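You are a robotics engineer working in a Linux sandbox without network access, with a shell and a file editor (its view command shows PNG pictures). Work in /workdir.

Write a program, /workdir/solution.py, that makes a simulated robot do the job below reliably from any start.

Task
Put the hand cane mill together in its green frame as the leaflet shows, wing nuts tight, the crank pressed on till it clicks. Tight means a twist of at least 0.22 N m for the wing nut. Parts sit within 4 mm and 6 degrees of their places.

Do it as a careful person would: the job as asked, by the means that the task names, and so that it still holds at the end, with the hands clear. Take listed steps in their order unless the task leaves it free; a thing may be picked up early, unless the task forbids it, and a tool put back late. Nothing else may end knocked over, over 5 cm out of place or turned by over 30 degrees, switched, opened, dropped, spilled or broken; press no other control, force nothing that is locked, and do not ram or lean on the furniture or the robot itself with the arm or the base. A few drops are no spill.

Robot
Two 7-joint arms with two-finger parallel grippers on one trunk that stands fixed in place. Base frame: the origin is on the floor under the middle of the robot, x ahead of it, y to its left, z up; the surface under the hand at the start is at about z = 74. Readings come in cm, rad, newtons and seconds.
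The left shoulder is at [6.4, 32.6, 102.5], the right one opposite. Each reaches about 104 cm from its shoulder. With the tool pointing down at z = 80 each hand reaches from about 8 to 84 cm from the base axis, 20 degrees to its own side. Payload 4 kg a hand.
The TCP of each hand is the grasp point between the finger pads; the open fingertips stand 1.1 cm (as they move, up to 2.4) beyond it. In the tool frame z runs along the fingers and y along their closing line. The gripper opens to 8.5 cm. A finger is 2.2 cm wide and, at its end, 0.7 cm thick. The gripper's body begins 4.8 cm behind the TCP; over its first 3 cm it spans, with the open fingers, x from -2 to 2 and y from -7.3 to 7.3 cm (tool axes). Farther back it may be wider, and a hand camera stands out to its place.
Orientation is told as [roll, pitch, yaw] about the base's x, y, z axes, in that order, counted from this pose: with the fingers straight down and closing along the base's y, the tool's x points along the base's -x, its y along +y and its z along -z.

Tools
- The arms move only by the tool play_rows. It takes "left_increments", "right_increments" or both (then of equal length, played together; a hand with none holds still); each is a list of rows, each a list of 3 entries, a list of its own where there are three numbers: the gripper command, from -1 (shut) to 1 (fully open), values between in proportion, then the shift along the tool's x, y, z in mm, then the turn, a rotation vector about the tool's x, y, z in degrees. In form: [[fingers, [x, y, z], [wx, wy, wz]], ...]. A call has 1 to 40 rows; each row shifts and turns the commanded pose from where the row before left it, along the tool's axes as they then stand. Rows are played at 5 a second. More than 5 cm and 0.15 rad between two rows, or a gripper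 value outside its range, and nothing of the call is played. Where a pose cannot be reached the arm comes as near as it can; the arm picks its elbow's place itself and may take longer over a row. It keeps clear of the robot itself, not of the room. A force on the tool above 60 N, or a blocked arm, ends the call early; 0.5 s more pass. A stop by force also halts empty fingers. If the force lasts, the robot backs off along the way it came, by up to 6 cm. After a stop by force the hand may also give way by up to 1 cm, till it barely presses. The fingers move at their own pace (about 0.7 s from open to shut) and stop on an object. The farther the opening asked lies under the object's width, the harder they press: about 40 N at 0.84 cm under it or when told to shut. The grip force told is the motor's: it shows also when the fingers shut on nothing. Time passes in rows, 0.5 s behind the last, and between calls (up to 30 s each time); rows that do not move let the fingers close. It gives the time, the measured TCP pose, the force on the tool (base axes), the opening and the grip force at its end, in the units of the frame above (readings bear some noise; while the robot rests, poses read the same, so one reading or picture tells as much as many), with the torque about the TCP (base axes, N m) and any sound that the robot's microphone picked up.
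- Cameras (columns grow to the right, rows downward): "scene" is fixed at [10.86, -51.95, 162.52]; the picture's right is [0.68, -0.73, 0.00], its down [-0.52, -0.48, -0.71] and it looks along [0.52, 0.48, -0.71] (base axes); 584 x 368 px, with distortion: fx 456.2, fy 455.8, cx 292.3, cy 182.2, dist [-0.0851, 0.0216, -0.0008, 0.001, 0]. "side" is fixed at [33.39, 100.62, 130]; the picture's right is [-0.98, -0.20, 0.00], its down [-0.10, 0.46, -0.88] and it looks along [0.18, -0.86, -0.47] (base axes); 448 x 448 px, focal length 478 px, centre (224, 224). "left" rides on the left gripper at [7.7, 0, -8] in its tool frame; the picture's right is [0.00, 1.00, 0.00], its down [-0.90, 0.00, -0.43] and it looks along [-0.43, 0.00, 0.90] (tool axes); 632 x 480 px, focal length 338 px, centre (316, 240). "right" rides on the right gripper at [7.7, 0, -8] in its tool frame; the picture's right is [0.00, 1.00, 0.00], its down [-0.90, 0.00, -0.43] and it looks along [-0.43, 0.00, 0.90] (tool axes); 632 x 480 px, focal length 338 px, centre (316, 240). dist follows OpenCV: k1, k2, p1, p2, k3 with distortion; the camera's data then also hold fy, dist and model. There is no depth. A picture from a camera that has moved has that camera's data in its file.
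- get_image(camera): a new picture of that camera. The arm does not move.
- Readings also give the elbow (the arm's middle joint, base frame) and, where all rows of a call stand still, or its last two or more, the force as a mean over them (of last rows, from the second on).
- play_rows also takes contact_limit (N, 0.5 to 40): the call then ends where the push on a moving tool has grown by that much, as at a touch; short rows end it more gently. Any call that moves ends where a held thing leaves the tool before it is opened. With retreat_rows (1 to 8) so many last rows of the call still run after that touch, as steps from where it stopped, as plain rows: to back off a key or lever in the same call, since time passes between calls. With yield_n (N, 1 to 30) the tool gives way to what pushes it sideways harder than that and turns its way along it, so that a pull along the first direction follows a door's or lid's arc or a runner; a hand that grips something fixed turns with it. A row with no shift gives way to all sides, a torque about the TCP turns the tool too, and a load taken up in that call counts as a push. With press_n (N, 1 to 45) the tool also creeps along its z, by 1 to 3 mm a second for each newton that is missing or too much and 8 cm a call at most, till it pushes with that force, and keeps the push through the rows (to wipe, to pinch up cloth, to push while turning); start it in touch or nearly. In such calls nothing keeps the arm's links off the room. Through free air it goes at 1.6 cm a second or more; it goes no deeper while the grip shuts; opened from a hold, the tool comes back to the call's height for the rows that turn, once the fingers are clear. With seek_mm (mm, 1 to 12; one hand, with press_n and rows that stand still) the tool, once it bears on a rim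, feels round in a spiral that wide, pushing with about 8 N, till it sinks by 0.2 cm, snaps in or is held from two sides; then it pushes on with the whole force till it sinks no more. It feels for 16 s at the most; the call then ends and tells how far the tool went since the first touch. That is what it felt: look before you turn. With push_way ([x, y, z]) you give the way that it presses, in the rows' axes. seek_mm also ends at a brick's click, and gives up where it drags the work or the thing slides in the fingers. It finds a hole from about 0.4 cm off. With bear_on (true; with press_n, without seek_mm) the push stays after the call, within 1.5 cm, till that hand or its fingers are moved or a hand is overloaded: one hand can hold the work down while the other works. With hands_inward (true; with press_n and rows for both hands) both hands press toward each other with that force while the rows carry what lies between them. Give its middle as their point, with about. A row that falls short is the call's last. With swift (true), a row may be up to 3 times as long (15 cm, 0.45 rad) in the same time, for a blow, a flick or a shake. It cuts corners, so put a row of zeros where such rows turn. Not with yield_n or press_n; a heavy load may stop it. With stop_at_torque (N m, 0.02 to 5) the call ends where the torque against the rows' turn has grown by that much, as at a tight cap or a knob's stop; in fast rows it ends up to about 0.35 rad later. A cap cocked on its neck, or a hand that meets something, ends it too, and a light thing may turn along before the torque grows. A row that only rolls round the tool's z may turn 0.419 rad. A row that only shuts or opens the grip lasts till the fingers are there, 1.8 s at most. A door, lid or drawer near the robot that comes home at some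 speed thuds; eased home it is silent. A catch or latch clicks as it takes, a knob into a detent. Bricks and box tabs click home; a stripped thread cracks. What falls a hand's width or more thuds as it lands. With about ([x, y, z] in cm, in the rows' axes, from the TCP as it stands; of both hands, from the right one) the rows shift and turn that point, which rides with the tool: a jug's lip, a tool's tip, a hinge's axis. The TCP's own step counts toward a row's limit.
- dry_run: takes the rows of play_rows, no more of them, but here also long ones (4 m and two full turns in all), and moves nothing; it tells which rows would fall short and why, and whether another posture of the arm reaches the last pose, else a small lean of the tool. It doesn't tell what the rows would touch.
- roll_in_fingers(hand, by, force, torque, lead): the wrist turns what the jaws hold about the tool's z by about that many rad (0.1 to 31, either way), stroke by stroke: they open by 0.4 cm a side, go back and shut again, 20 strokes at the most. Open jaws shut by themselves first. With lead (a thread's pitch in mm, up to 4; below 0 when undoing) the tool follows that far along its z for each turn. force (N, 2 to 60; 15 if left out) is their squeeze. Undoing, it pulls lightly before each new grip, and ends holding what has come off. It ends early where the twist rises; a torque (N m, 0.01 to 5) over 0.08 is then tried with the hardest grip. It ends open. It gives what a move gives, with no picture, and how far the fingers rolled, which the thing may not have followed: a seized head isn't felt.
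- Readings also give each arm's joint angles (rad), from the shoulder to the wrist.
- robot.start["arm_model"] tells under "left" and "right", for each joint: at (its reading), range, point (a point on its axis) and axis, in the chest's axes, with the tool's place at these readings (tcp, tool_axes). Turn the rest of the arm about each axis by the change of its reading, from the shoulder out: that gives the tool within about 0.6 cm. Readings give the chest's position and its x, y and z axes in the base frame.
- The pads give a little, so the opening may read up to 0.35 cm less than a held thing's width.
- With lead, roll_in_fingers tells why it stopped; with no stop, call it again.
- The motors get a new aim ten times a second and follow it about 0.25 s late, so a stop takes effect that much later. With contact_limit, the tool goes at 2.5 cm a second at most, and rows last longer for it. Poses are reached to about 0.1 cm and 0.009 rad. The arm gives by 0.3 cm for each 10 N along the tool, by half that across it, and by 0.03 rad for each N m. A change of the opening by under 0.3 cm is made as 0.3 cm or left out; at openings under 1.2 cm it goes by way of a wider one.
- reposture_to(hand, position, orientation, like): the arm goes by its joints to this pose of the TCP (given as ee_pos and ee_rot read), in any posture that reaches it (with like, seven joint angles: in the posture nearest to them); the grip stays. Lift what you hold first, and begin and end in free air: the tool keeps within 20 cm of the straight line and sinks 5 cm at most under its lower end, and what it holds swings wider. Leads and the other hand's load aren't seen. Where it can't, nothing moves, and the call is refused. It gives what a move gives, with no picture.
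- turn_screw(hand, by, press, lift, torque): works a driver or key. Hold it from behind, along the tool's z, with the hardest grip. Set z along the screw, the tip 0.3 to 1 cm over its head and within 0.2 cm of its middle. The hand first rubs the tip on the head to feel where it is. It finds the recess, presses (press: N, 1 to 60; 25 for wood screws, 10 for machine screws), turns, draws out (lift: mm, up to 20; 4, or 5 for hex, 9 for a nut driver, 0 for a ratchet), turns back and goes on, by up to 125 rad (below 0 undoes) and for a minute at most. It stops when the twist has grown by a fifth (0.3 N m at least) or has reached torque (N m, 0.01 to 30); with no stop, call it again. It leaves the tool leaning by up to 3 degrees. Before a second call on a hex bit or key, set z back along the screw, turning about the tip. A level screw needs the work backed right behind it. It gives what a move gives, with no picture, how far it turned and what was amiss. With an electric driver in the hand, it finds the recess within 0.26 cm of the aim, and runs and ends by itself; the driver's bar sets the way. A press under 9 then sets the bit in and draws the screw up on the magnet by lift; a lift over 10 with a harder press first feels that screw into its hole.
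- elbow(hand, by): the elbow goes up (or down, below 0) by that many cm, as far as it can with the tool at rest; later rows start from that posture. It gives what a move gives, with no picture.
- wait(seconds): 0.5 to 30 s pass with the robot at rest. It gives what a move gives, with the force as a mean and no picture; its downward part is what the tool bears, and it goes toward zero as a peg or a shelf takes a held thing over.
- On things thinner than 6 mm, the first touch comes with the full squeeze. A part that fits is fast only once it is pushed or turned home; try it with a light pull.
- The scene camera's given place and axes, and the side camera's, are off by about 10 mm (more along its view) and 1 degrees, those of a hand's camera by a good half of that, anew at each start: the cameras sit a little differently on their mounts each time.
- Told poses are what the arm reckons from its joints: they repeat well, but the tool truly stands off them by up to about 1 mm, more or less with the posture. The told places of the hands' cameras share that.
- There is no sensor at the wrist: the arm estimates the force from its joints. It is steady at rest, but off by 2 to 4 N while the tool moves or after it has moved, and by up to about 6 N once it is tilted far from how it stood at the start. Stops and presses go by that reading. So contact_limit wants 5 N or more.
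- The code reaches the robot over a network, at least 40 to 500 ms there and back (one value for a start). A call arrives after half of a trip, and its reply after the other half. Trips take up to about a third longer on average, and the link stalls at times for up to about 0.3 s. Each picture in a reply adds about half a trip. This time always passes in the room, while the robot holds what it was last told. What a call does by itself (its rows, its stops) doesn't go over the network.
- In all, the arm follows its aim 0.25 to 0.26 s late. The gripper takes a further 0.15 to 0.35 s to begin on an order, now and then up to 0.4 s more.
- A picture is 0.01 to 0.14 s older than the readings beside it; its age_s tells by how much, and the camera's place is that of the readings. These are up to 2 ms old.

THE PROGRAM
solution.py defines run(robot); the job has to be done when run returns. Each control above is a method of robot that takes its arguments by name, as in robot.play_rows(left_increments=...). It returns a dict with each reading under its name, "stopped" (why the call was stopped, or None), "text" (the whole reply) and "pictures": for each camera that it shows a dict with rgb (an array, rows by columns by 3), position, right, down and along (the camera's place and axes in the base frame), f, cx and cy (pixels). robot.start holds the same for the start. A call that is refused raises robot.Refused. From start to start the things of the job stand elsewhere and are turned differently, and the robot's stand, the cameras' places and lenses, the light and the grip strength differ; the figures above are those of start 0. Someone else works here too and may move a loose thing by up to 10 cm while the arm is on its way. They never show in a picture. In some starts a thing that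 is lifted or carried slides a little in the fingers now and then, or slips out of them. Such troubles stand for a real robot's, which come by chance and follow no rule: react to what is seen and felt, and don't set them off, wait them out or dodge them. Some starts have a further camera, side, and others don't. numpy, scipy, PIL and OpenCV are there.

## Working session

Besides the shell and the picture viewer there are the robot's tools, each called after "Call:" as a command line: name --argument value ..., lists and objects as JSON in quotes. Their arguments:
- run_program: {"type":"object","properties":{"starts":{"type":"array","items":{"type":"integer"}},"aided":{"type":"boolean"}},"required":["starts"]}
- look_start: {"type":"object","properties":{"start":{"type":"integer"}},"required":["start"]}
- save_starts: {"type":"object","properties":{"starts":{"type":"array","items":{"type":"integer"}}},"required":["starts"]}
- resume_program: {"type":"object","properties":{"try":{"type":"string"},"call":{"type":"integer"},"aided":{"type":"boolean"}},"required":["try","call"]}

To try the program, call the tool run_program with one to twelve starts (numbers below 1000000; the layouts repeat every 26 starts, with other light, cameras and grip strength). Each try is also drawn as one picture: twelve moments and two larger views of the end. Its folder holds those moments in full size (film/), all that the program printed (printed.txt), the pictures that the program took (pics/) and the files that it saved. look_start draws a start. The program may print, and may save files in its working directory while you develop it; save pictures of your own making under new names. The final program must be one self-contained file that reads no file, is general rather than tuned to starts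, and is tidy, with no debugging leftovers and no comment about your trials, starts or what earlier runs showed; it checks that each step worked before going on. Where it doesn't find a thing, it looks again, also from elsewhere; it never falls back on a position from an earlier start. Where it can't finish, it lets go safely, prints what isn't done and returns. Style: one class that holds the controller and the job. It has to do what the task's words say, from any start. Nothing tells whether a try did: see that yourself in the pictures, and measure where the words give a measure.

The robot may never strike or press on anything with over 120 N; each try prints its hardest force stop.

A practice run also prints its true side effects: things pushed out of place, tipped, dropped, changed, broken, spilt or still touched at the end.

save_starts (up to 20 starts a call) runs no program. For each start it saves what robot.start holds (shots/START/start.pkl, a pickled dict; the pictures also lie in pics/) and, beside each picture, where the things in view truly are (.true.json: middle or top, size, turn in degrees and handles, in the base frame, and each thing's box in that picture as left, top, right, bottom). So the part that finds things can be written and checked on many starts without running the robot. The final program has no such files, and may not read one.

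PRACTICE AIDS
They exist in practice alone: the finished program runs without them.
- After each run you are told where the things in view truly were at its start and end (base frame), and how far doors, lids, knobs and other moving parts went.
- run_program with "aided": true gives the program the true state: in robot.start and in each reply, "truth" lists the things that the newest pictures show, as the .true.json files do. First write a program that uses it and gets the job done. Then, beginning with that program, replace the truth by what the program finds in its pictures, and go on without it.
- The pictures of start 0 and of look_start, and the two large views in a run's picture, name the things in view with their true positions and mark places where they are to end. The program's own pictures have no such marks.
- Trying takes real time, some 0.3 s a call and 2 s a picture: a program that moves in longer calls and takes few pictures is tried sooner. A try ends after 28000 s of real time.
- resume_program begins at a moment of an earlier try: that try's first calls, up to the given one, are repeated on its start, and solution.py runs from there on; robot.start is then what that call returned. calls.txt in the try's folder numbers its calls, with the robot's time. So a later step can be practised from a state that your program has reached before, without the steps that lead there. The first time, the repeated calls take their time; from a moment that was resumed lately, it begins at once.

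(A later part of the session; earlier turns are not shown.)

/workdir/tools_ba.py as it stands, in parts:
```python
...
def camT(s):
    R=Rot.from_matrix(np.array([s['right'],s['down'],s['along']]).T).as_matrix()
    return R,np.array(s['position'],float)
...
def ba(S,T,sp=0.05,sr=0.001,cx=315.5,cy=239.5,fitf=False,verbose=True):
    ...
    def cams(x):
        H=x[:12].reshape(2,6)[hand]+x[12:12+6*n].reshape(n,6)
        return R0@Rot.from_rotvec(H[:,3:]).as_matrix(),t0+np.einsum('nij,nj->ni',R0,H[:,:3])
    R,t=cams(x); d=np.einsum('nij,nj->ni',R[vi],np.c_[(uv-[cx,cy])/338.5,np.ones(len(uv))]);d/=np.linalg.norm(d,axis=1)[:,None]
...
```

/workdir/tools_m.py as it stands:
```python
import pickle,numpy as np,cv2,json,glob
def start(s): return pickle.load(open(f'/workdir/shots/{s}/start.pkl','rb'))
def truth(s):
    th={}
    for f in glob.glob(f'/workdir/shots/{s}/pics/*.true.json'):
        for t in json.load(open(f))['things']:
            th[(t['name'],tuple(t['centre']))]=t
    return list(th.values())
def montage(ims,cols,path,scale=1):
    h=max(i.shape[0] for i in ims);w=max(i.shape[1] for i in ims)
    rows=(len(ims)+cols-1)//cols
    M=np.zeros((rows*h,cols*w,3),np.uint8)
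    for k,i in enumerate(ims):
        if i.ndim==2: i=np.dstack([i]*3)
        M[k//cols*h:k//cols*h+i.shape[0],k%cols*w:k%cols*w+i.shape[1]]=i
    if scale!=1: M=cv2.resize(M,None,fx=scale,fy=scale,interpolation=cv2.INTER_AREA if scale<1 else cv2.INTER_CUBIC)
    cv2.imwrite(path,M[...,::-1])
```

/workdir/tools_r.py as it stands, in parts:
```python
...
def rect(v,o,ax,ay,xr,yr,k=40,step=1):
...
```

Call:
run_program --starts '[1]'

```text
start 1: the program ran to its end; ended at 140 s after 82 calls; force stops 0; side effects: none; picture: runs/007_start1/film.png
truly, at the start (base frame, cm): juice pan middle [71.9, 26.9, 75.6], turned -82.0 degrees; pulp strainer middle [68.1, 41.8, 75.4], turned 3.0 degrees; short roller middle [58.6, 22.8, 77.6], turned -163.0 degrees; long roller middle [51.1, 19.1, 77.6], turned -163.0 degrees; tall bearing block middle [50.8, -50.6, 76.3], turned 76.0 degrees; short bearing block middle [55.3, -16.9, 75.6], turned 37.0 degrees; tall bearing block middle [50.0, -3.6, 76.3], turned 103.0 degrees; short bearing block middle [49.4, -16.9, 75.6], turned -110.0 degrees; gear guard middle [79.1, -46.2, 79.5], turned 135.0 degrees; top bridge middle [88.0, -22.7, 75.3], turned 165.0 degrees; feed chute middle [57.5, -25.8, 75.0], turned -24.0 degrees; wing nut middle [41.1, -8.5, 74.6], turned -21.0 degrees; wing nut middle [67.7, -16.6, 74.6], turned 115.0 degrees; mill crank middle [61.2, -41.3, 75.2], turned -5.0 degrees; roller rest middle [54.8, 20.8, 75.9], turned -73.0 degrees
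truly, at the end (base frame, cm): juice pan middle [71.9, 26.9, 75.6], turned -82.0 degrees; pulp strainer middle [68.1, 41.8, 75.4], turned 3.0 degrees; short roller middle [58.6, 22.8, 77.6], turned -163.0 degrees; long roller middle [51.1, 19.1, 77.6], turned -163.0 degrees; tall bearing block middle [50.8, -50.6, 76.3], turned 76.0 degrees; short bearing block middle [55.3, -16.9, 75.6], turned 37.0 degrees; tall bearing block middle [50.0, -3.6, 76.3], turned 103.0 degrees; short bearing block middle [49.4, -16.9, 75.6], turned -110.0 degrees; gear guard middle [79.1, -46.2, 79.5], turned 135.0 degrees; top bridge middle [88.0, -22.7, 75.3], turned 165.0 degrees; feed chute middle [57.5, -25.8, 75.0], turned -24.0 degrees; wing nut middle [41.1, -8.5, 74.6], turned -21.0 degrees; wing nut middle [67.7, -16.6, 74.6], turned 115.0 degrees; mill crank middle [61.2, -41.3, 75.2], turned -5.0 degrees; roller rest middle [54.8, 20.8, 75.9], turned -73.0 degrees
.148, 1.192, -2.269] F [-1.1, 0.2, 2.8] t 59.9
left go [45.  8. 88.] err [-0.04 -0.09 -0.01] [0.2 0.2 0.4] q [0.389, 0.567, -0.271, 1.686, 0.182, 0.918, -2.309] F [-0.2, 0.6, 1.6] t 61.3
right go [ 45.   -12.26 101.88] err [-0.05 -0.03  0.01] [0.  0.2 0. ] q [-0.407, 0.417, -0.412, 1.902, -0.88, 1.089, -1.026] F [-0.4, 0.3, 0.4] t 63.0
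8.53
right go [ 42 -28 100] err [ 0.03 -0.03 -0.07] [ 0.1 -0.1 -0. ] q [-0.698, 0.466, -0.269, 1.88, -0.712, 1.346, -0.784] F [-1.5, 1.7, 1.5] t 68.7
left go [45.  8. 98.] err [-0.04  0.08  0.04] [ 0.  -0.1 -0. ] q [0.358, 0.443, -0.312, 1.529, 0.143, 1.192, -2.274] F [-0.4, -0.6, 0.5] t 70.1
left go [45.  8. 98.] err [ 0.04  0.04 -0.12] [ 0.   0.2 -0.1] q [0.487, 0.431, -0.115, 1.534, 0.051, 1.183, -2.965] F [-0.4, 0.5, 0.4] t 72.1
left go [45.  8. 88.] err [-0.06 -0.01  0.08] [-0.2  0.  -0.2] q [0.611, 0.539, 0.066, 1.703, -0.047, 0.899, -2.878] F [0.2, 0.9, 1.6] t 73.6
right go [ 45.   -12.26 101.88] err [-0.1  -0.11  0.02] [-0.1 -0.   0.1] q [-0.407, 0.414, -0.41, 1.904, -0.878, 1.089, -1.021] F [0.0, 1.5, 1.3] t 76.2
0.0
right go [ 42 -28 100] err [ 0.1   0.13 -0.05] [0. 0. 0.] q [-0.689, 0.463, -0.267, 1.876, -0.71, 1.344, -0.787] F [-1.4, 0.8, -0.8] t 82.5
left go [45.  8. 98.] err [ 0.03 -0.03  0.03] [0. 0. 0.] q [0.625, 0.419, 0.087, 1.543, -0.04, 1.178, -2.882] F [-1.0, 0.3, 0.0] t 84.0
left go [45.  8. 98.] err [ 0.11 -0.02  0.  ] [-0.1 -0.   0.1] q [0.276, 0.466, -0.442, 1.522, 0.206, 1.199, -0.75] F [-0.2, 1.1, 0.9] t 88.2
left go [45.  8. 88.] err [-0.07  0.03 -0.05] [-0.   0.1  0.3] q [0.291, 0.586, -0.417, 1.689, 0.283, 0.927, -0.824] F [-0.7, 0.6, 2.1] t 89.6
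right go [ 45.   -12.26 101.88] err [-0.07 -0.11  0.09] [0.  0.1 0.2] q [-0.407, 0.415, -0.408, 1.902, -0.878, 1.094, -1.023] F [0.3, 0.7, 0.6] t 92.0
8.49
right go [ 42 -28 100] err [ 0.01  0.07 -0.13] [0. 0. 0.] q [-0.689, 0.468, -0.267, 1.876, -0.709, 1.347, -0.785] F [-1.1, 1.8, 0.9] t 98.4
left go [45.  8. 98.] err [-0.02 -0.04  0.1 ] [ 0.  -0.1 -0. ] q [0.271, 0.463, -0.449, 1.525, 0.208, 1.199, -0.757] F [0.3, -1.3, 0.1] t 100.0
left go [ 42.  30. 100.] err [0.08 0.02 0.07] [ 0.3  0.  -0.1] q [0.187, 0.178, 0.124, 1.815, -0.017, 1.15, -2.499] F [0.3, -1.5, -0.2] t 104.4
1 8.49 0.1 105.8
0.8 7.69 0.1 108.2
0.6 6.79 0.2 110.5
0.4 6.01 0.1 112.8
0.2 5.08 0.0 115.1
0 4.28 0.1 117.4
-0.2 3.41 0.1 119.8
-0.4 2.6 0.0 122.1
-0.6 1.67 0.0 124.4
-0.8 0.78 0.0 126.7
-1 0.0 35.0 129.0
-0.8 0.81 0.1 131.3
-0.6 1.67 0.1 133.7
0 4.28 0.0 136.2
1 8.53 0.2 138.9
```

```bash
cd /workdir; python3 - <<'E'
from tools_r import *
from tools_ba import camT
he=np.load('tmp/he1.npy').reshape(2,6)
CAMR=np.array([[0,1,0],[-0.902,0,-0.4318],[-0.4318,0,0.902]]).T
S=pickle.load(open('runs/007_start1/shots.pkl','rb'))
def cal(s):
    R0,t0=camT(s);H=he[int(s['cam']=='right')]
    return dict(rgb=s['rgb'],R=R0@Rot.from_rotvec(H[3:]).as_matrix(),t=t0+R0@H[:3])
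# nominal mount
A=[];
for s in S+pickle.load(open('runs/006_start1/shots.pkl','rb')):
    R0,t0=camT(s);p,R=s['pose'];A.append(np.r_[R.T@(t0-p),(R.T@R0).ravel()])
np.set_printoptions(precision=4,suppress=True,linewidth=150);print(np.mean(A,0),np.std(A,0))
ims=[]
for s in S:
    if s['cam']=='right':
        p,R=s['other']['pose'];print(s['tag'])
        if s['tag'] in((0,1),(90,1),(90,-1),(-90,1)):
            ax=R[:,0] if s['tag'][0]==0 else R[:,1]
            o=p if s['tag'][0]==0 else p+R[:,0]*(7.7 if s['tag'][0]==90 and s['tag'][1]==1 else 0)
            ims.append(rect(cal(s),o,ax,-R[:,2],(-10,12) if s['tag'][0]==0 else (-9,9),(-3,20),30))
montage(ims,2,'tmp/a.png')
E
```

```text
[ 7.707   0.0005 -7.9389 -0.001  -0.9028 -0.43    1.     -0.0008 -0.0007  0.0003 -0.43    0.9028] [0.0521 0.0485 0.0476 0.0014 0.0005 0.001  0.     0.0013 0.0013 0.0012 0.001  0.0005]
(0, 1)
(90, 1)
(90, 0)
(90, -1)
(-90, 1)
(-45, -1)
(180, 1)
```

View /workdir/tmp/a.png

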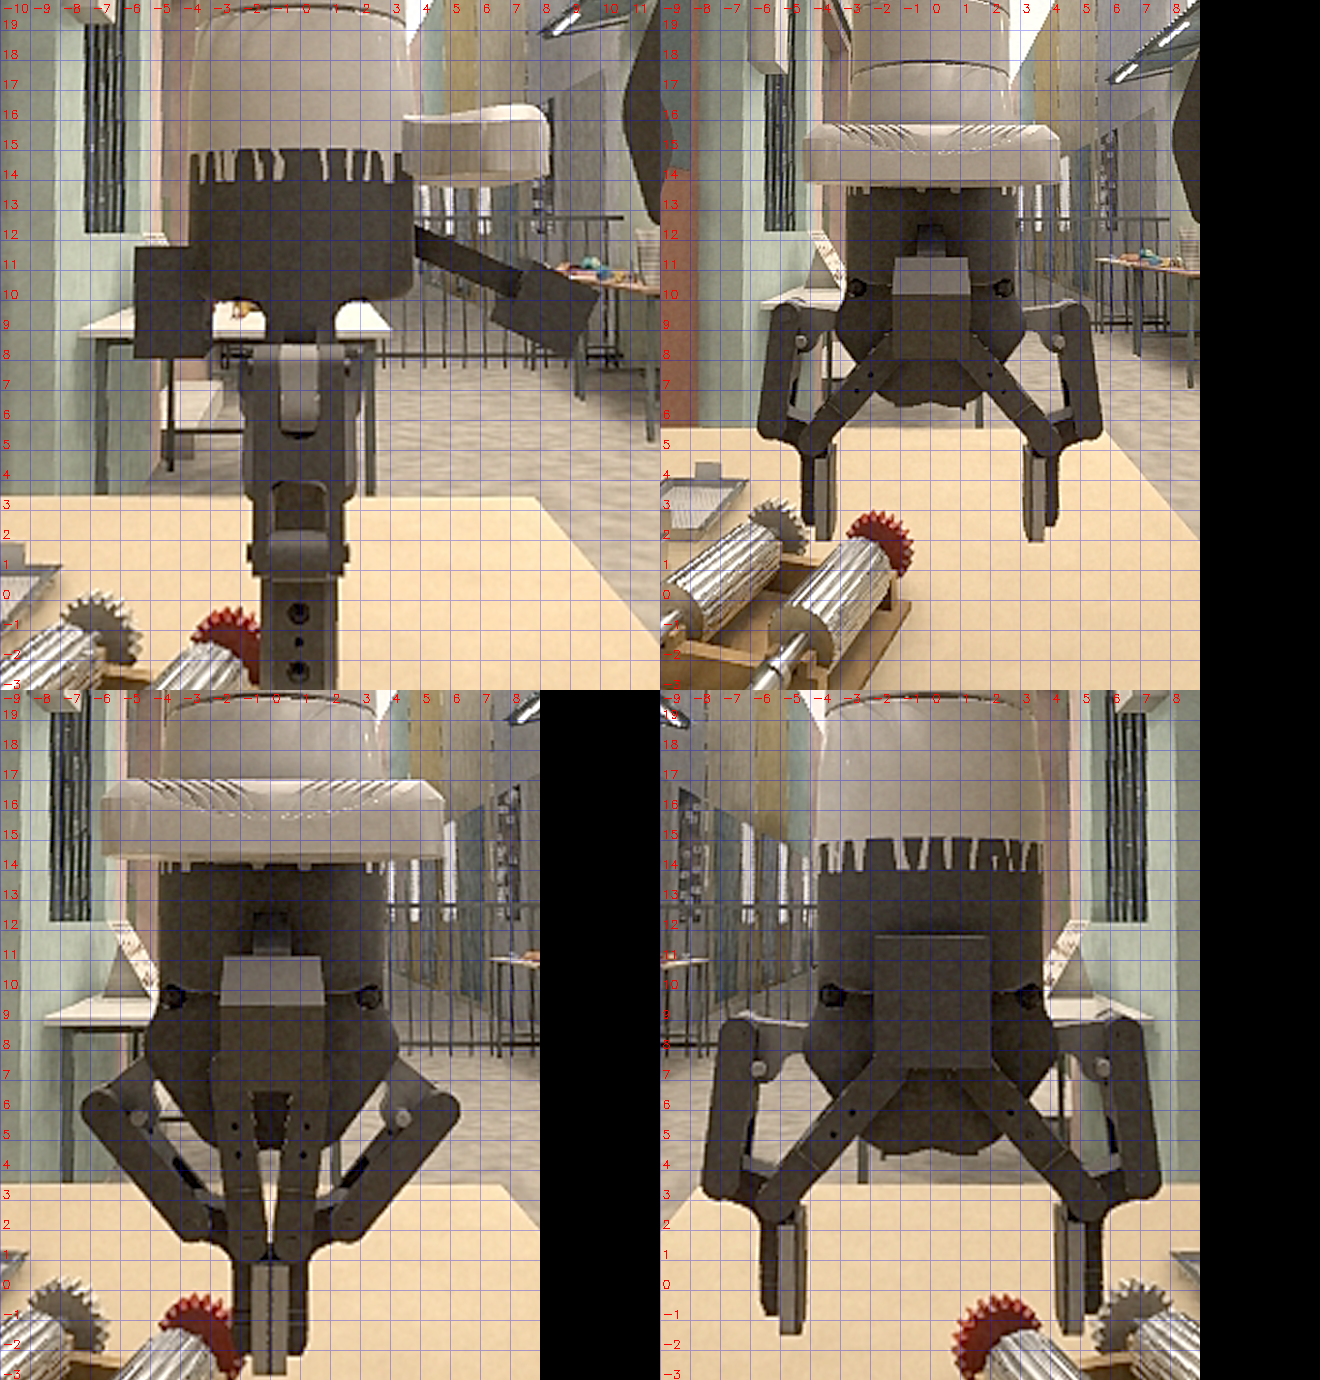

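```bash
mkdir -p /workdir/src; cd /workdir
cat > src/a_head.py <<'E'
"""Puts the hand cane mill together, in the order of its leaflet.

Every part has a model made of convex solids. The hand cameras are calibrated on the frame, parts are
found by fitting the edges of their models to the pictures, and the same models keep the hands clear.
Lengths are in cm, poses are 4 x 4 matrices.
"""
import itertools

import cv2
import numpy as np
from scipy.spatial import ConvexHull
from scipy.spatial.transform import Rotation

X, Y, Z = np.eye(3)


# ---------------------------------------------------------------- poses

def pose(at=(0, 0, 0), rot=None):
    out = np.eye(4)
    out[:3, 3] = at
    if rot is not None:
        out[:3, :3] = rot
    return out


def shift(x=0.0, y=0.0, z=0.0):
    return pose((x, y, z))


def turn(axis, degrees):
    return pose(rot=Rotation.from_rotvec(np.radians(degrees) * np.asarray(axis, float)).as_matrix())


def twist(v):
    """The pose for a shift and a rotation vector."""
    return pose(v[:3], Rotation.from_rotvec(v[3:6]).as_matrix())


def untwist(T):
    return np.r_[T[:3, 3], Rotation.from_matrix(T[:3, :3]).as_rotvec()]


def inv(T):
    return pose(-T[:3, :3].T @ T[:3, 3], T[:3, :3].T)


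def place(T, points):
    return np.asarray(points) @ T[:3, :3].T + T[:3, 3]


def moved(T, by):
    """T shifted along the base's axes."""
    return pose(by) @ T


def apart(A, B):
    """Distance and angle (degrees) between two poses."""
    v = untwist(inv(A) @ B)
    return np.linalg.norm(v[:3]), np.degrees(np.linalg.norm(v[3:]))


def between(A, B, share):
    v = untwist(inv(A) @ B)
    return A @ twist(v * share)


def unit(v):
    return v / np.maximum(np.linalg.norm(v, axis=-1, keepdims=True), 1e-9)

E
cat > src/b_model.py <<'E'

# ---------------------------------------------------------------- solids and their edges

def box(xs, ys, zs):
    return np.array(list(itertools.product(xs, ys, zs)), float)


def prism(axis, ends, outline):
    """A convex outline, given in the other two axes, drawn out along an axis (0, 1 or 2)."""
    return np.vstack([np.insert(np.array(outline, float), axis, end, axis=1) for end in ends])


def circle(axis, level, at, radius, sides=24):
    angles = (np.arange(sides) + 0.5) * 2 * np.pi / sides
    return prism(axis, [level], np.array(at) + radius * np.c_[np.cos(angles), np.sin(angles)])


def rod(axis, at, *stations, sides=24):
    """A round solid from its (level, radius) stations."""
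    return np.vstack([circle(axis, level, at, radius, sides) for level, radius in stations])


def both(axis, *solids):
    """The solids and their mirror images."""
    return [solid * np.where(np.arange(3) == axis, sign, 1) for solid in solids for sign in (1, -1)]


class Model:
    """A union of convex solids, with points along its edges and along outlines drawn on it."""

    def __init__(self, solids, outlines=(), step=0.25):
        self.corners = np.vstack(list(solids) + list(outlines))
        planes, edges, first = [], [], 0
        for solid in solids:
            hull = ConvexHull(solid)
            faces = hull.equations
            planes.append(faces[np.unique(faces.round(4) + 0.0, axis=0, return_index=True)[1]])
            for face, k in np.argwhere(hull.neighbors > np.arange(len(faces))[:, None]):
                normals = faces[face, :3], faces[hull.neighbors[face, k], :3]
                if normals[0] @ normals[1] < 0.9999:
                    edges.append(np.r_[first + np.delete(hull.simplices[face], k), normals[0], normals[1]])
            first += len(solid)
        for outline in outlines:
            edges += [np.r_[first + i, first + (i + 1) % len(outline), np.zeros(6)] for i in range(len(outline))]
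            first += len(outline)
        self.planes = np.vstack(planes).astype(np.float32)
        self.starts = np.cumsum([0] + [len(p) for p in planes[:-1]])
        self.low, self.high = self.corners.min(0), self.corners.max(0)
        self.middle = (self.low + self.high) / 2
        self.radius = np.linalg.norm(self.corners - self.middle, axis=1).max()
        self.sample(np.array(edges), step)

    def sample(self, edges, step):
        ends = edges[:, :2].astype(int)
        spans = self.corners[ends[:, 1]] - self.corners[ends[:, 0]]
        counts = np.ceil(np.linalg.norm(spans, axis=1) / step).astype(int)
        edge = np.repeat(np.arange(len(edges)), counts)
        share = np.concatenate([(np.arange(n) + 0.5) / n for n in counts])
        points = self.corners[ends[edge, 0]] + share[:, None] * spans[edge]
        sides = edges[edge, 2:].reshape(-1, 2, 3)
        across = np.cross(unit(spans[edge]), sides[:, 0])
        angles = (np.arange(24) + 0.5) * np.pi / 12
        filled = np.mean([self.distance(points + 0.02 * (np.cos(a) * sides[:, 0] + np.sin(a) * across)) < 1e-4
                          for a in angles], axis=0)
        drawn = ~sides.any((1, 2))
        smooth = ((sides[:, 0] * sides[:, 1]).sum(1) > 0.85)
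        keep = drawn | np.where(smooth, filled < 0.6, (np.abs(filled - 0.5) > 0.1) & (filled < 0.9))
        self.ends, self.share = ends[edge][keep], share[keep]
        self.points, self.sides, self.smooth = points[keep], sides[keep], smooth[keep]
        self.steps = (spans / counts[:, None])[edge][keep]

    def distance(self, points):
        """How far the points lie outside, at least; below zero inside."""
        heights = points.astype(np.float32) @ self.planes[:, :3].T + self.planes[:, 3]
        return np.maximum.reduceat(heights, self.starts, axis=1).min(1)

    def hides(self, points, eye, grow=-0.02):
        """Which points the model hides from the eye."""
        hidden = np.zeros(len(points), bool)
        ways = unit(points - eye)
        near = np.linalg.norm(np.cross(ways, self.middle - eye), axis=1) < self.radius + max(grow, 0)
        if near.any():
            at_point = points[near].astype(np.float32) @ self.planes[:, :3].T + (self.planes[:, 3] - np.float32(grow))
            at_eye = (self.planes[:, :3] @ eye + self.planes[:, 3] - grow).astype(np.float32)
            drop = at_point - at_eye
            crossing = at_point / np.where(np.abs(drop) < 1e-6, np.float32(1e-6), drop)
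            enter = np.maximum.reduceat(np.where(drop > -1e-6, crossing, 0), self.starts, axis=1)
            leave = np.minimum.reduceat(np.where(drop > -1e-6, 1, crossing), self.starts, axis=1)
            hidden[near] = (np.maximum(enter, 0) < np.minimum(leave, 1)).any(1)
        return hidden

    def visible(self, eye):
        """The edge points in sight of the eye, which is given in the model's axes."""
        facing = np.einsum("nij,nj->ni", self.sides, eye - self.points)
        seen = np.flatnonzero(np.where(self.smooth, facing[:, 0] * facing[:, 1] < 0, facing.max(1) >= 0))
        return seen[~self.hides(self.points[seen], eye)]

E
cat > src/d_see.py <<'E'

# ---------------------------------------------------------------- pictures

class View:
    """A hand camera's picture, its place, and the strength and direction of its edges."""

    def __init__(self, rgb, camera, focal, centre):
        self.rgb, self.camera, self.focal, self.centre = rgb, camera, focal, np.array(centre) - 0.5
        self.size = np.array(rgb.shape[1::-1])
        level = cv2.GaussianBlur(np.log(rgb.astype(np.float32) + 40), (0, 0), 0.7)
        dx, dy = (cv2.Scharr(level, -1, *order, scale=1 / 32) for order in ((1, 0), (0, 1)))
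        field = np.dstack([(dx * dx - dy * dy).mean(2), (2 * dx * dy).mean(2)])
        strength = np.linalg.norm(field, axis=2) ** 0.5
        self.edges = field / (strength[..., None] + 1e-6)
        self.floor = max(2.0 * float(np.percentile(strength, 35)), 0.005)

    def pixels(self, points):
        """Where points in the camera's axes show."""
        return points[..., :2] / np.maximum(points[..., 2:], 0.5) * self.focal + self.centre

    def inside(self, pixels, border=3):
        return ((pixels > border) & (pixels < self.size - 1 - border)).all(-1)

    def peaks(self, pixels, normals, reach, count=4):
        """Offsets and weights of the strongest edges that cross each normal within reach."""
        offsets = np.arange(-reach - 1, reach + 1.01, 0.5)
        grid = (pixels[:, None] + offsets[:, None] * normals[:, None]).astype(np.float32)
        along = np.c_[-normals[:, 1], normals[:, 0]].astype(np.float32)[:, None]
        field = sum(cv2.remap(self.edges, grid + k * along, None, cv2.INTER_CUBIC) for k in (-1, 0, 1)) / 3
        double = np.c_[normals[:, 0] ** 2 - normals[:, 1] ** 2, 2 * normals[:, 0] * normals[:, 1]]
        profile = np.einsum("nsk,nk->ns", field, double)
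        before, here, after = profile[:, :-2], profile[:, 1:-1], profile[:, 2:]
        aligned = here > 0.75 * np.linalg.norm(field, axis=2)[:, 1:-1]
        height = np.where((here > before) & (here >= after) & (here > self.floor) & aligned, here, 0)
        exact = offsets[1:-1] + 0.25 * (after - before) / np.maximum(2 * here - before - after, 1e-6)
        nearby = cv2.dilate(height, np.ones((1, 11)))
        weight = height / (height + 2.5 * self.floor) * (height / (nearby + 1e-6))
        best = np.argsort(-weight, axis=1)[:, :count]
        return np.take_along_axis(exact, best, 1).clip(-99, 99), np.take_along_axis(weight, best, 1)


class Sight:
    """The edges of one model in one view, paired with edges of the picture near them."""

    def __init__(self, view, model, T, blockers, reach):
        self.view = view
        seen = model.visible(inv(T)[:3, 3])
        points = place(T, model.points[seen])
        keep = (points[:, 2] > 1) & view.inside(view.pixels(points))
        for other, S, grow in blockers:
            back = inv(S)
            keep[keep] = ~other.hides(place(back, points[keep]), back[:3, 3], grow)
        self.seen, points = seen[keep], points[keep]
        self.points, self.start = model.points[self.seen], view.pixels(points)
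        steps = view.pixels(points + model.steps[self.seen] @ T[:3, :3].T) - self.start
        self.length = np.linalg.norm(steps, axis=1)
        self.normals = unit(np.c_[-steps[:, 1], steps[:, 0]])
        if len(points):
            self.offsets, self.weights = view.peaks(self.start, self.normals, reach)
        else:
            self.offsets = self.weights = np.zeros((0, 4))

    def misses(self, points, spread):
        """Each point's distance from its edge, and how much it counts."""
        gaps = ((self.view.pixels(points) - self.start) * self.normals).sum(1)[:, None] - self.offsets
        likely = self.weights * np.exp(-0.5 * (gaps / spread) ** 2)
        total = likely.sum(1)
        return (likely * gaps).sum(1) / (total + 1e-9), total / (total + 0.25)

    def slopes(self, points):
        """How a miss grows as its point moves in the camera's axes."""
        flat = self.normals * (self.view.focal / points[:, 2:])
        return np.c_[flat, -(flat * points[:, :2]).sum(1) / points[:, 2]]


def fit_edges(scene, sigmas, reaches=(10, 5, 3), start=None):
    """Finds the unknowns that lay the models' edges onto those of the pictures.

    scene(x) lists (view, model, its pose in the camera, blockers); sigmas tell how far from zero each
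    unknown may be. Returns the unknowns, and for each entry the matched and the visible edge length.
    """
    sigmas = np.asarray(sigmas, float)
    x = np.zeros(len(sigmas)) if start is None else np.array(start, float)
    for reach in reaches:
        entries = scene(x)
        sights = [Sight(*entry, reach) for entry in entries]
        poses = np.array([entry[2] for entry in entries])
        rates = np.array([[entry[2] for entry in scene(x + 1e-5 * e)] for e in np.eye(len(x))])
        rates, origin = (rates - poses)[:, :, :3] / 1e-5, x
        for spread in np.geomspace(0.6 * reach, 0.22 * reach, 6):
            normal, pull = np.diag(sigmas ** -2), x / sigmas ** 2
            for k, sight in enumerate(sights):
                extended = np.c_[sight.points, np.ones(len(sight.points))]
                points = extended @ (poses[k, :3] + np.tensordot(x - origin, rates[:, k], 1)).T
                miss, trust = sight.misses(points, spread)
                outer = (sight.slopes(points)[:, :, None] * extended[:, None]).reshape(-1, 12)
                jacobian = outer @ rates[:, k].reshape(-1, 12).T
                weighted = jacobian.T * (trust * sight.length / (8 * max(spread, 0.7) ** 2))
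                normal, pull = normal + weighted @ jacobian, pull + weighted @ miss
            x = x - 1.3 * np.linalg.solve(normal, pull)
    support = [(sight.length @ np.minimum(1.3 * sight.misses(place(entry[2], sight.points), 0.9)[1], 1),
                sight.length.sum()) for sight, entry in zip(sights, scene(x))]
    return x, np.array(support)

E
cat > exp/pm.py <<'E'
# parametric models for measuring
def m_frame(p):
    g=lambda k:p[k]
    S=[box((p['bx0'],p['bx1']),(-p['by'],p['by']),(0,p['bz']))]
    S+=both(1,box((p['rx0']-p['rw'],p['rx1']+p['rw']),(p['ry'],p['ry']+p['rw']),(p['bz'],p['rz'])))
    S+=[box((p['rx0']-p['rw'],p['rx0']),(-p['ry'],p['ry']),(p['bz'],p['rz'])),box((p['rx1'],p['rx1']+p['rw']),(-p['ry'],p['ry']),(p['bz'],p['rz']))]
    ys=(p['y0'],p['y1'])
    S+=both(1,prism(1,ys,[(-p['fx'],p['bz']),(p['fx'],p['bz']),(p['x1'],p['kz']),(-p['x1'],p['kz'])]))
    post=np.vstack([box((p['x0'],p['x1']),ys,(p['kz'],p['cz'])),box((p['x0']+p['cx'],p['x1']-p['cx2']),(p['y0']+p['cy'],p['y1']-p['cy']),(p['top'],))])
    S+=both(1,*both(0,post))
    S+=both(1,prism(1,ys,[(-p['x1'],p['az0']),(-p['x1'],p['az']),(p['ax'],p['az']),(p['ax'],p['az1'])]))
    S+=both(1,rod(2,(p['px'],p['py']),(p['az'],p['pr']),(p['pz0'],p['pr']),(p['pz'],p['pr1']),sides=16))
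    S+=[rod(2,(s*p['sx'],s*p['sy']),(p['top'],p['sr']),(p['sz'],p['sr']),sides=16) for s in (1,-1)]
    S+=[box((-p['hx'],p['hx']),(p['y1'],p['hy']),(p['hz0'],p['hz']))]
    S+=both(0,rod(2,(p['gx'],p['gy']),(p['hz'],p['gr']),(p['gz0'],p['gr']),(p['gz'],p['gr1']),sides=16))
    S+=both(1,*both(0,box((p['ur'],p['ux']),(p['uy0'],p['uy1']),(p['uz0'],p['uz']))),box((-p['ur'],p['ur']),(p['uy0'],p['uy1']),(p['uz0'],p['uz']-p['ur'])))
    S+=both(1,box((p['lx0'],p['lx1']),(p['by'],p['ly']),(0,p['lz'])))
    return S,[]
P_frame=dict(bx0=-9.2,bx1=6.8,by=8,bz=.8,rx0=-8,rx1=5.6,rw=.3,ry=4.5,rz=1.3,y0=4.9,y1=6.1,fx=5,x1=2.7,kz=7,x0=1.1,cz=16.1,cx=.15,cx2=.15,cy=.2,top=16.35,az0=7.2,az=9.9,ax=-6.8,az1=9.3,px=-4.1,py=5.5,pr=.35,pz0=11.2,pz=11.5,pr1=.15,sx=1.9,sy=5.5,sr=.29,sz=18.6,hx=3.2,hy=11.4,hz0=4.4,hz=5.0,gx=1.9,gy=10.1,gr=.35,gz0=6.4,gz=6.7,gr1=.15,ur=.6,ux=1.5,uy0=4.45,uy1=6.55,uz0=6.4,uz=8.05,lx0=-2.1,lx1=-.3,ly=10,lz=.4)
def m_block(p,top):
    h=p['h'];arc=np.linspace(0,np.pi,7);xs=p['r']*np.cos(arc);zs=p['r']*np.sin(arc)-p['dz']
    zs=np.maximum(zs,0)
    S=[prism(1,(-p['t'],p['t']),[(xs[i],zs[i]),(xs[i+1],zs[i+1]),(xs[i+1],h-zs[i+1]*top),(xs[i],h-zs[i]*top)]) for i in range(6)]
    S+=both(0,box((p['r'],p['web']),(-p['t'],p['t']),(0,h)),*both(1,box((p['web'],p['w']),(p['g'],p['t']),(0,h))))
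    return S,[]
P_tall=dict(h=4.7,r=.6,dz=0.0,t=1.05,web=1.05,w=1.5,g=.65); P_short=dict(P_tall,h=3.2)
def m_pan(p):
    c=p['c'];t=p['t']
    def ring(a,b,z): return np.array([(a,0,z),(a,b-c,z),(a-.3*c,b-.3*c,z),(a-c,b,z),(0,b,z)])
    lo,hi=ring(p['a0'],p['b0'],0),ring(p['a'],p['b'],p['h']);li,hh=ring(p['a0']-t,p['b0']-t,0),ring(p['a']-t,p['b']-t,p['h'])
    S=[np.vstack([r[i:i+2] for r in (lo,hi,li,hh)]) for i in range(4)]
    S=both(0,*both(1,*S))+[box((-p['a0']+.2,p['a0']-.2),(-p['b0']+.2,p['b0']-.2),(0,.1))]
    return S,[]
P_pan=dict(a=6.5,b=4.2,a0=6.45,b0=4.15,h=3.2,c=.6,t=.1)
def m_strainer(p):
    a,b,h=p['a'],p['b'],p['h'];t=p['t']
    S=[box((-a,a),(-b,b),(0,p['fl']))]+both(0,box((a-t,a),(-b,b),(0,h)),box((p['ta']-p['tt'],p['ta']),(-p['tw'],p['tw']),(h,p['th'])))+both(1,box((-a,a),(b-t,b),(0,h)),box((-p['fa'],p['fa']),(b,p['f']),(h-.1,h)))
    return S,[]
P_strainer=dict(a=6.0,b=3.7,h=1.3,t=.1,fl=.1,ta=6.05,tt=.2,tw=1.5,th=2.8,fa=6.0,f=4.4)
def m_roller(p):
    S=[rod(1,(0,0),(-p['l'],p['r']),(p['l'],p['r']),sides=32),rod(1,(0,0),(p['e0'],p['s']),(p['e1'],p['s'])),rod(1,(0,0),(p['g0'],p['gr']),(p['g1'],p['gr']),sides=32)]
    if 'c0' in p: S+=[rod(1,(0,0),(p['c0'],p['cr']),(p['c1'],p['cr']))]
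    return S,[]
P_sroll=dict(l=4.3,r=1.95,e0=-6.6,e1=8.6,s=.55,g0=7.3,g1=8.3,gr=2.3);P_lroll=dict(P_sroll,e0=-9.4,c0=-7.9,c1=-7.4,cr=.75)
def m_guard(p):
    w,t=p['w'],p['t']
    S=[box((-w,w),(p['b0'],p['b1']),(0,p['h']))]+both(0,box((w-t,w),(p['o'],p['b0']),(0,p['h'])))+[box((-w+t,w-t),(p['o'],p['b0']),(p['h']-t,p['h'])),
       box((-w,w),(p['b1'],p['f']),(0,p['fz'])),box((-p['ft'],p['ft']),(p['b1'],p['fy']),(p['f0'],p['f1']))]
    return S,both(0,circle(2,p['fz'],(p['hx'],p['hy']),p['hr'],16))
P_guard=dict(w=3.1,t=.25,b0=-.1,b1=.15,h=11.1,o=-2.15,f=2.15,fz=.4,ft=.25,fy=2.0,f0=7.3,f1=10.8,hx=1.9,hy=1.1,hr=.42)
def m_bridge(p):
    return [box((-p['a'],p['a']),(-p['b'],p['b']),(0,p['t'])),box((-p['ra'],p['ra']),(-p['rb'],p['rb']),(p['t'],p['h']))],[circle(2,p['t'],(s*p['hx'],s*p['hy']),p['hr'],16) for s in(1,-1)]
P_bridge=dict(a=2.7,b=6.6,t=.8,ra=.5,rb=2.2,h=2.6,hx=1.9,hy=5.5,hr=.42)
def m_chute(p):
    return [box((p['s0'],p['s1']),(-p['b'],p['b']),(0,p['t'])),box((p['x0'],p['s0']),(-p['w1'],p['w1']),(0,p['t']))]+both(1,box((p['x0'],p['s1']),(p['w0'],p['w1']),(p['t'],p['h']))),both(1,circle(2,p['t'],(p['hx'],p['hy']),p['hr'],16))
P_chute=dict(s0=.35,s1=2.85,b=6.6,t=.2,x0=-2.85,w0=2.5,w1=2.7,h=2.1,hx=1.6,hy=5.5,hr=.45)
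def m_nut(p):
    wing=prism(1,(-p['t'],p['t']),[(p['x%d'%i],p['z%d'%i]) for i in range(6)])
    return [rod(2,(0,0),(0,p['r0']),(p['h'],p['r1']))]+both(0,wing),[circle(2,0,(0,0),p['b0'],16),circle(2,p['h'],(0,0),p['b1'],16)]
P_nut=dict(r0=.85,r1=.6,h=1.15,t=.17,b0=.38,b1=.33,x0=.72,z0=.3,x1=1.3,z1=.7,x2=1.7,z2=1.6,x3=1.5,z3=2.1,x4=.95,z4=1.95,x5=.52,z5=1.05)
def m_crank(p):
    return [rod(1,(0,0),(p['h0'],p['hr']),(0,p['hr'])),box((0,p['L']),(p['a0'],p['a1']),(-p['aw'],p['aw'])),rod(1,(p['L'],0),(p['g0'],p['gr0']),(p['g0']+.4,p['gr']),(p['g1']-.4,p['gr']),(p['g1'],p['gr0']))],[circle(1,0,(0,0),p['b'])]
P_crank=dict(h0=-2.3,hr=1.1,L=8.5,a0=-2.3,a1=-1.7,aw=.65,g0=-8.6,g1=-1.6,gr0=.85,gr=1.2,b=.7)
E
cat > tools_fit.py <<'E'
import pickle,sys
for f in ('src/a_head.py','src/b_model.py','src/d_see.py','exp/pm.py'): exec(open('/workdir/'+f).read())
from tools_m import montage
np.set_printoptions(precision=3,suppress=True,linewidth=160)
V=pickle.load(open('/workdir/tmp/V.pkl','rb'))
_v={}
def view(i):
    if i not in _v: _v[i]=View(V[i]['rgb'],pose(V[i]['t'],V[i]['R']),338.5,(316,240))
    return _v[i]
def dark(v,px):
    ok=np.ones(len(px),bool); u,w=px[:,0],px[:,1]
    return ~((w>305)&((u<190)|(u>410)))
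def draw(v,model,T,k=2,crop=True,size=None):
    s=Sight(v,model,T,[],3); px=s.start
    lo=np.maximum(px.min(0)-12,0).astype(int);hi=np.minimum(px.max(0)+12,v.size).astype(int)
    if size: k=size/max(hi-lo)
    im=cv2.resize(v.rgb[lo[1]:hi[1],lo[0]:hi[0]],None,fx=k,fy=k,interpolation=cv2.INTER_CUBIC)
    m=s.misses(place(T,s.points),0.9)[1]
    for p,w in zip(px,m): cv2.circle(im,tuple(np.round((p-lo+.5)*k-.5).astype(int)),1,(0,255,255) if w>.4 else (255,0,0),-1)
    return im[::-1,::-1]
def fitshape(build,P,T,views,psig=(.1,.1,.03,.003,.003,.02),fixed=(),sig=0.25,reaches=(8,6,4,3,3,2),step=.25,vs=0.03):
    keys=[k for k in P if k not in fixed];P=dict(P);P0=dict(P);n=len(keys);xp=np.zeros(6);nv=len(views);xv=np.zeros((nv,3))
    for reach in reaches:
        M=Model(*build(P),step=step);D=[]
        for k in keys:
            S,O=build(dict(P,**{k:P[k]+1e-4}));D.append((np.vstack(S+O)-M.corners)/1e-4)
        D=np.array(D);Tc=T@twist(xp);ss=[]
        for j,i in enumerate(views):
            C=pose(xv[j])@inv(view(i).camera)@Tc;s=Sight(view(i),M,C,[],reach);e=M.ends[s.seen];sh=M.share[s.seen][None,:,None]
            d=D[:,e[:,0]]*(1-sh)+D[:,e[:,1]]*sh
            dp=np.concatenate([d,np.tile(np.eye(3)[:,None],(1,len(e),1)),np.cross(np.eye(3)[:,None],s.points[None])])@C[:3,:3].T
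            dp=np.concatenate([dp,np.tile(np.eye(3)[:,None],(1,len(e),1))])
            ss.append((s,place(C,s.points),dp,np.r_[np.arange(n+6),n+6+3*j+np.arange(3)]))
        x=np.zeros(n+6+3*nv);sg=np.r_[[sig]*n,psig,[vs]*3*nv];x0=np.r_[[P[k]-P0[k] for k in keys],xp,xv.ravel()]
        for spread in np.geomspace(.6*reach,.25*reach,6):
            H=np.diag(sg**-2.);g=(x+x0)/sg**2
            for s,p,dp,ix in ss:
                if not len(p): continue
                q=p+np.tensordot(x[ix],dp,1);m,w=s.misses(q,spread);J=np.einsum('knj,nj->nk',dp,s.slopes(q));w=w*dark(s.view,s.start)*s.length/(8*max(spread,.7)**2)
                H[np.ix_(ix,ix)]+=(J.T*w)@J;g[ix]+=(J.T*w)@m
            x-=np.linalg.solve(H,g)
        for k,d in zip(keys,x): P[k]+=d
        xp=xp+x[n:n+6];xv+=x[n+6:].reshape(-1,3)
    sd=np.sqrt(np.diag(np.linalg.inv(H)))
    print(' '.join('%s=%.2f%s'%(k,P[k],'?' if s>.04 else '') for k,s in zip(keys,sd)));Tc=T@twist(xp);print('pose',Tc[:3,3],np.degrees(xp[3:]))
    return P,Tc,Model(*build(P),step=step)
def show(M,T,views,size=440): return [draw(view(i),M,inv(view(i).camera)@T,size=size) for i in views]
E
time python3 - <<'E'
from tools_fit import *
P,T,M=fitshape(m_frame,P_frame,pose((64,0,74)),[i for i in range(40) if V[i]['tag'][0][0]==65],step=.3)
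pickle.dump((P,T),open('tmp/frame.pkl','wb'));print(len(M.points),len(M.planes))
montage(show(M,T,(2,8,29,12),620),2,'tmp/a.png')
E
```

```text
bx0=-9.19 bx1=6.76 by=7.95 bz=0.87 rx0=-8.10 rx1=5.33 rw=0.00 ry=4.72 rz=1.48 y0=5.01 y1=6.20 fx=5.00 x1=2.70 kz=6.70 x0=1.10 cz=16.08 cx=0.19 cx2=-0.01 cy=0.19 top=16.40 az0=7.11 az=9.90 ax=-6.80 az1=9.30 px=-4.20 py=5.60 pr=0.36 pz0=11.28 pz=11.51 pr1=0.19 sx=1.90 sy=5.60 sr=0.28 sz=18.57 hx=3.28 hy=11.38 hz0=4.37 hz=5.03 gx=1.90 gy=10.22 gr=0.34 gz0=6.67 gz=6.91 gr1=0.19 ur=0.63 ux=1.51 uy0=4.55 uy1=6.67 uz0=6.70 uz=8.41 lx0=-1.22 lx1=-0.65 ly=10.21 lz=-0.01
pose [63.99   0.012 74.028] [-0.06   0.022  0.037]
3564 324
real	0m6.577s
user	0m12.304s
sys	0m0.425s
```

View /workdir/tmp/a.png

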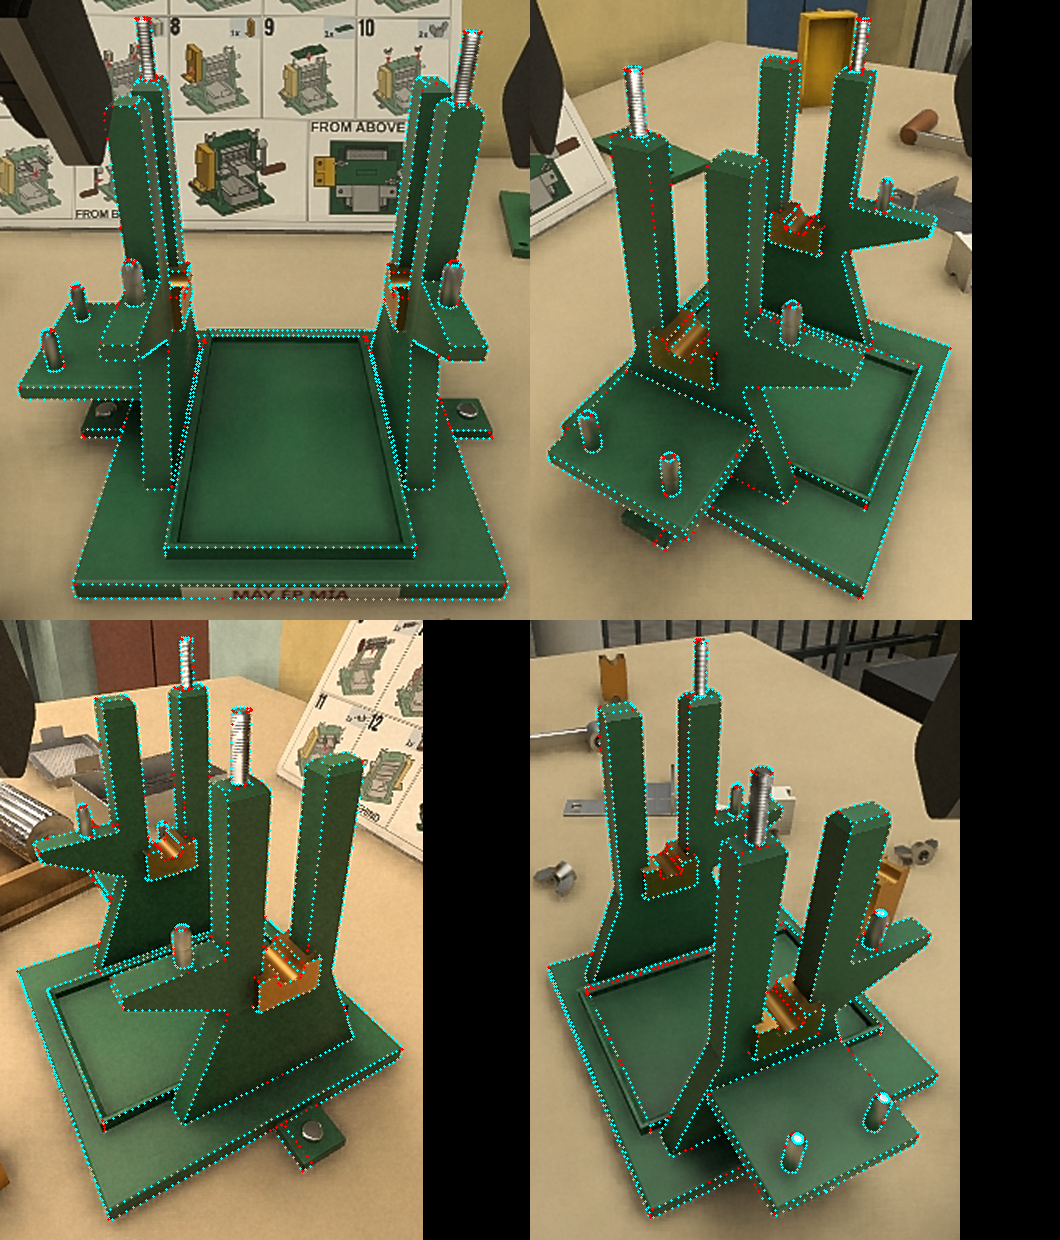

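```bash
cd /workdir; time python3 - <<'E'
from tools_fit import *
P,T=pickle.load(open('tmp/frame.pkl','rb'))
P.update(rx0=-7.8,rx1=5.4,rw=.3,ry=4.4,rz=1.5,lx0=-.9,lx1=.9,lz=.4,ly=10,bz=.9)
P,T,M=fitshape(m_frame,P,T,[i for i in range(40) if V[i]['tag'][0][0]==65],step=.3,reaches=(3,3,2,2),psig=(.1,.1,.001,.003,.003,.02))
pickle.dump((P,T),open('tmp/frame.pkl','wb'))
def at(x,y,yaw,z=74): return pose((x,y,z))@turn(Z,yaw)
r=lambda a,b:list(range(40+a,40+b+1))
ims=[];out={}
for name,f,P,T,vs,sh in [
 ('pan',m_pan,P_pan,at(71.9,26.9,8),r(0,5),(40,45)),
 ('strainer',m_strainer,P_strainer,at(68.1,41.8,93),r(6,12),(46,52)),
 ('tall',lambda p:m_block(p,1),P_tall,at(50.8,-50.6,76+90),r(28,35),(70,)),
 ('short',lambda p:m_block(p,0),P_short,at(55.3,-16.9,37+90),r(59,64),(100,)),
 ('guard',m_guard,P_guard,at(79.1,-46.2,135+90),r(44,49),(85,88)),
 ('bridge',m_bridge,P_bridge,at(88,-22.7,165+90),r(50,51),(90,)),
 ('chute',m_chute,P_chute,at(57.5,-25.8,-24+90),r(52,58),(95,97)),
 ('sroll',m_roller,P_sroll,at(58.6,22.8,17,77.6)@shift(y=-1),r(13,27),(56,)),
 ('lroll',m_roller,P_lroll,at(51.1,19.1,17,77.6)@shift(y=.4),r(13,27),(56,60)),
 ('crank',m_crank,P_crank,at(61.2,-41.3,-5,75.2)@shift(-4.3,4.3),r(36,43),(76,82)),
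 ('nut',m_nut,P_nut,at(41.1,-8.5,-21,74.6)@turn(X,100)@shift(z=-1.05),r(65,73),(105,107,109,112)),
 ]:
    print(name); P,T,M=fitshape(f,P,T,vs,step=.12 if name in('nut','tall','short') else .25,psig=(.1,.1,.03,.02,.02,.02) if name in('nut','crank') else (.1,.1,.02,.003,.003,.02),sig=.15); out[name]=(P,T); ims+=show(M,T,sh,330)
pickle.dump(out,open('tmp/parts.pkl','wb'))
montage(ims,5,'tmp/a.png')
E
```

```text
bx0=-9.18 bx1=6.75 by=7.95 bz=0.90 rx0=-7.81 rx1=5.39 rw=0.39 ry=4.31 rz=1.44 y0=5.00 y1=6.20 fx=5.00 x1=2.70 kz=6.71 x0=1.10 cz=16.10 cx=0.19 cx2=-0.00 cy=0.19 top=16.42 az0=7.13 az=9.91 ax=-6.80 az1=9.31 px=-4.20 py=5.60 pr=0.35 pz0=11.28 pz=11.52 pr1=0.19 sx=1.90 sy=5.60 sr=0.29 sz=18.55 hx=3.28 hy=11.37 hz0=4.38 hz=5.04 gx=1.90 gy=10.21 gr=0.34 gz0=6.69 gz=6.93 gr1=0.19 ur=0.63 ux=1.51 uy0=4.54 uy1=6.66 uz0=6.71 uz=8.43 lx0=-1.21 lx1=1.20 ly=10.19 lz=0.46
pose [63.991  0.011 74.028] [-0.003 -0.019  0.001]
pan
a=6.38 b=4.09 a0=6.38 b0=4.07 h=3.12 c=0.05 t=0.00
pose [71.875 26.968 73.975] [ 0.132  0.04  -0.417]
strainer
a=6.06 b=3.63 h=1.03 t=0.00 fl=0.00 ta=6.04 tt=0.14 tw=1.40 th=2.66 fa=6.02 f=4.45
pose [68.058 41.828 73.993] [ 0.001  0.139 -0.054]
tall
h=4.66 r=0.62 dz=-0.01 t=1.05 web=1.06 w=1.50 g=0.66
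pose [ 50.822 -50.585  73.971] [ 0.052 -0.005  0.404]
short
h=3.23 r=0.69 dz=0.07 t=1.05 web=1.06 w=1.50 g=0.65
pose [ 55.228 -16.856  73.976] [-0.016  0.045  0.296]
guard
w=3.08 t=0.27 b0=-0.29? b1=0.04? h=11.03 o=-2.08? f=2.17? fz=0.44 ft=0.21 fy=1.97? f0=7.21 f1=10.99 hx=1.89 hy=1.19? hr=0.42
pose [ 79.069 -46.137  73.983] [ 0.158 -0.077  0.365]
bridge
a=2.68 b=6.59 t=0.78 ra=0.53 rb=2.12 h=2.45 hx=1.89 hy=5.60 hr=0.38
pose [ 87.922 -22.648  73.995] [-0.018  0.078  0.45 ]
chute
s0=0.30? s1=2.86? b=6.59 t=0.02 x0=-2.81? w0=2.75 w1=2.97 h=1.85 hx=1.58? hy=5.62 hr=0.45
pose [ 57.459 -25.788  74.102] [ 0.008 -0.038 -0.147]
sroll
l=4.42 r=2.06 e0=-6.78 e1=8.42 s=0.59 g0=7.21 g1=8.23 gr=2.56
pose [58.765 21.994 77.531] [-0.185  0.018 -0.417]
lroll
l=4.43 r=2.02 e0=-9.51 e1=8.43 s=0.59 g0=7.23 g1=8.22 gr=2.54 c0=-7.80 c1=-7.80 cr=0.88
pose [50.902 19.641 77.552] [-0.095  0.083 -0.369]
crank
h0=-2.41 hr=1.20 L=8.51 a0=-2.34 a1=-1.75 aw=0.66 g0=-8.60 g1=-1.60 gr0=0.89 gr=1.17 b=0.76
pose [ 57.308 -36.574  75.135] [-0.205 -0.001  0.024]
nut
r0=0.85 r1=0.63 h=1.12 t=-0.00 b0=0.42 b1=0.34 x0=0.81 z0=0.24 x1=1.32 z1=0.60 x2=1.70 z2=1.52 x3=1.50 z3=2.12 x4=0.92 z4=2.02 x5=0.53? z5=1.09?
pose [41.479 -7.532 74.756] [-0.286 -1.289 -4.941]
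real	0m10.391s
user	0m16.913s
sys	0m0.528s
```

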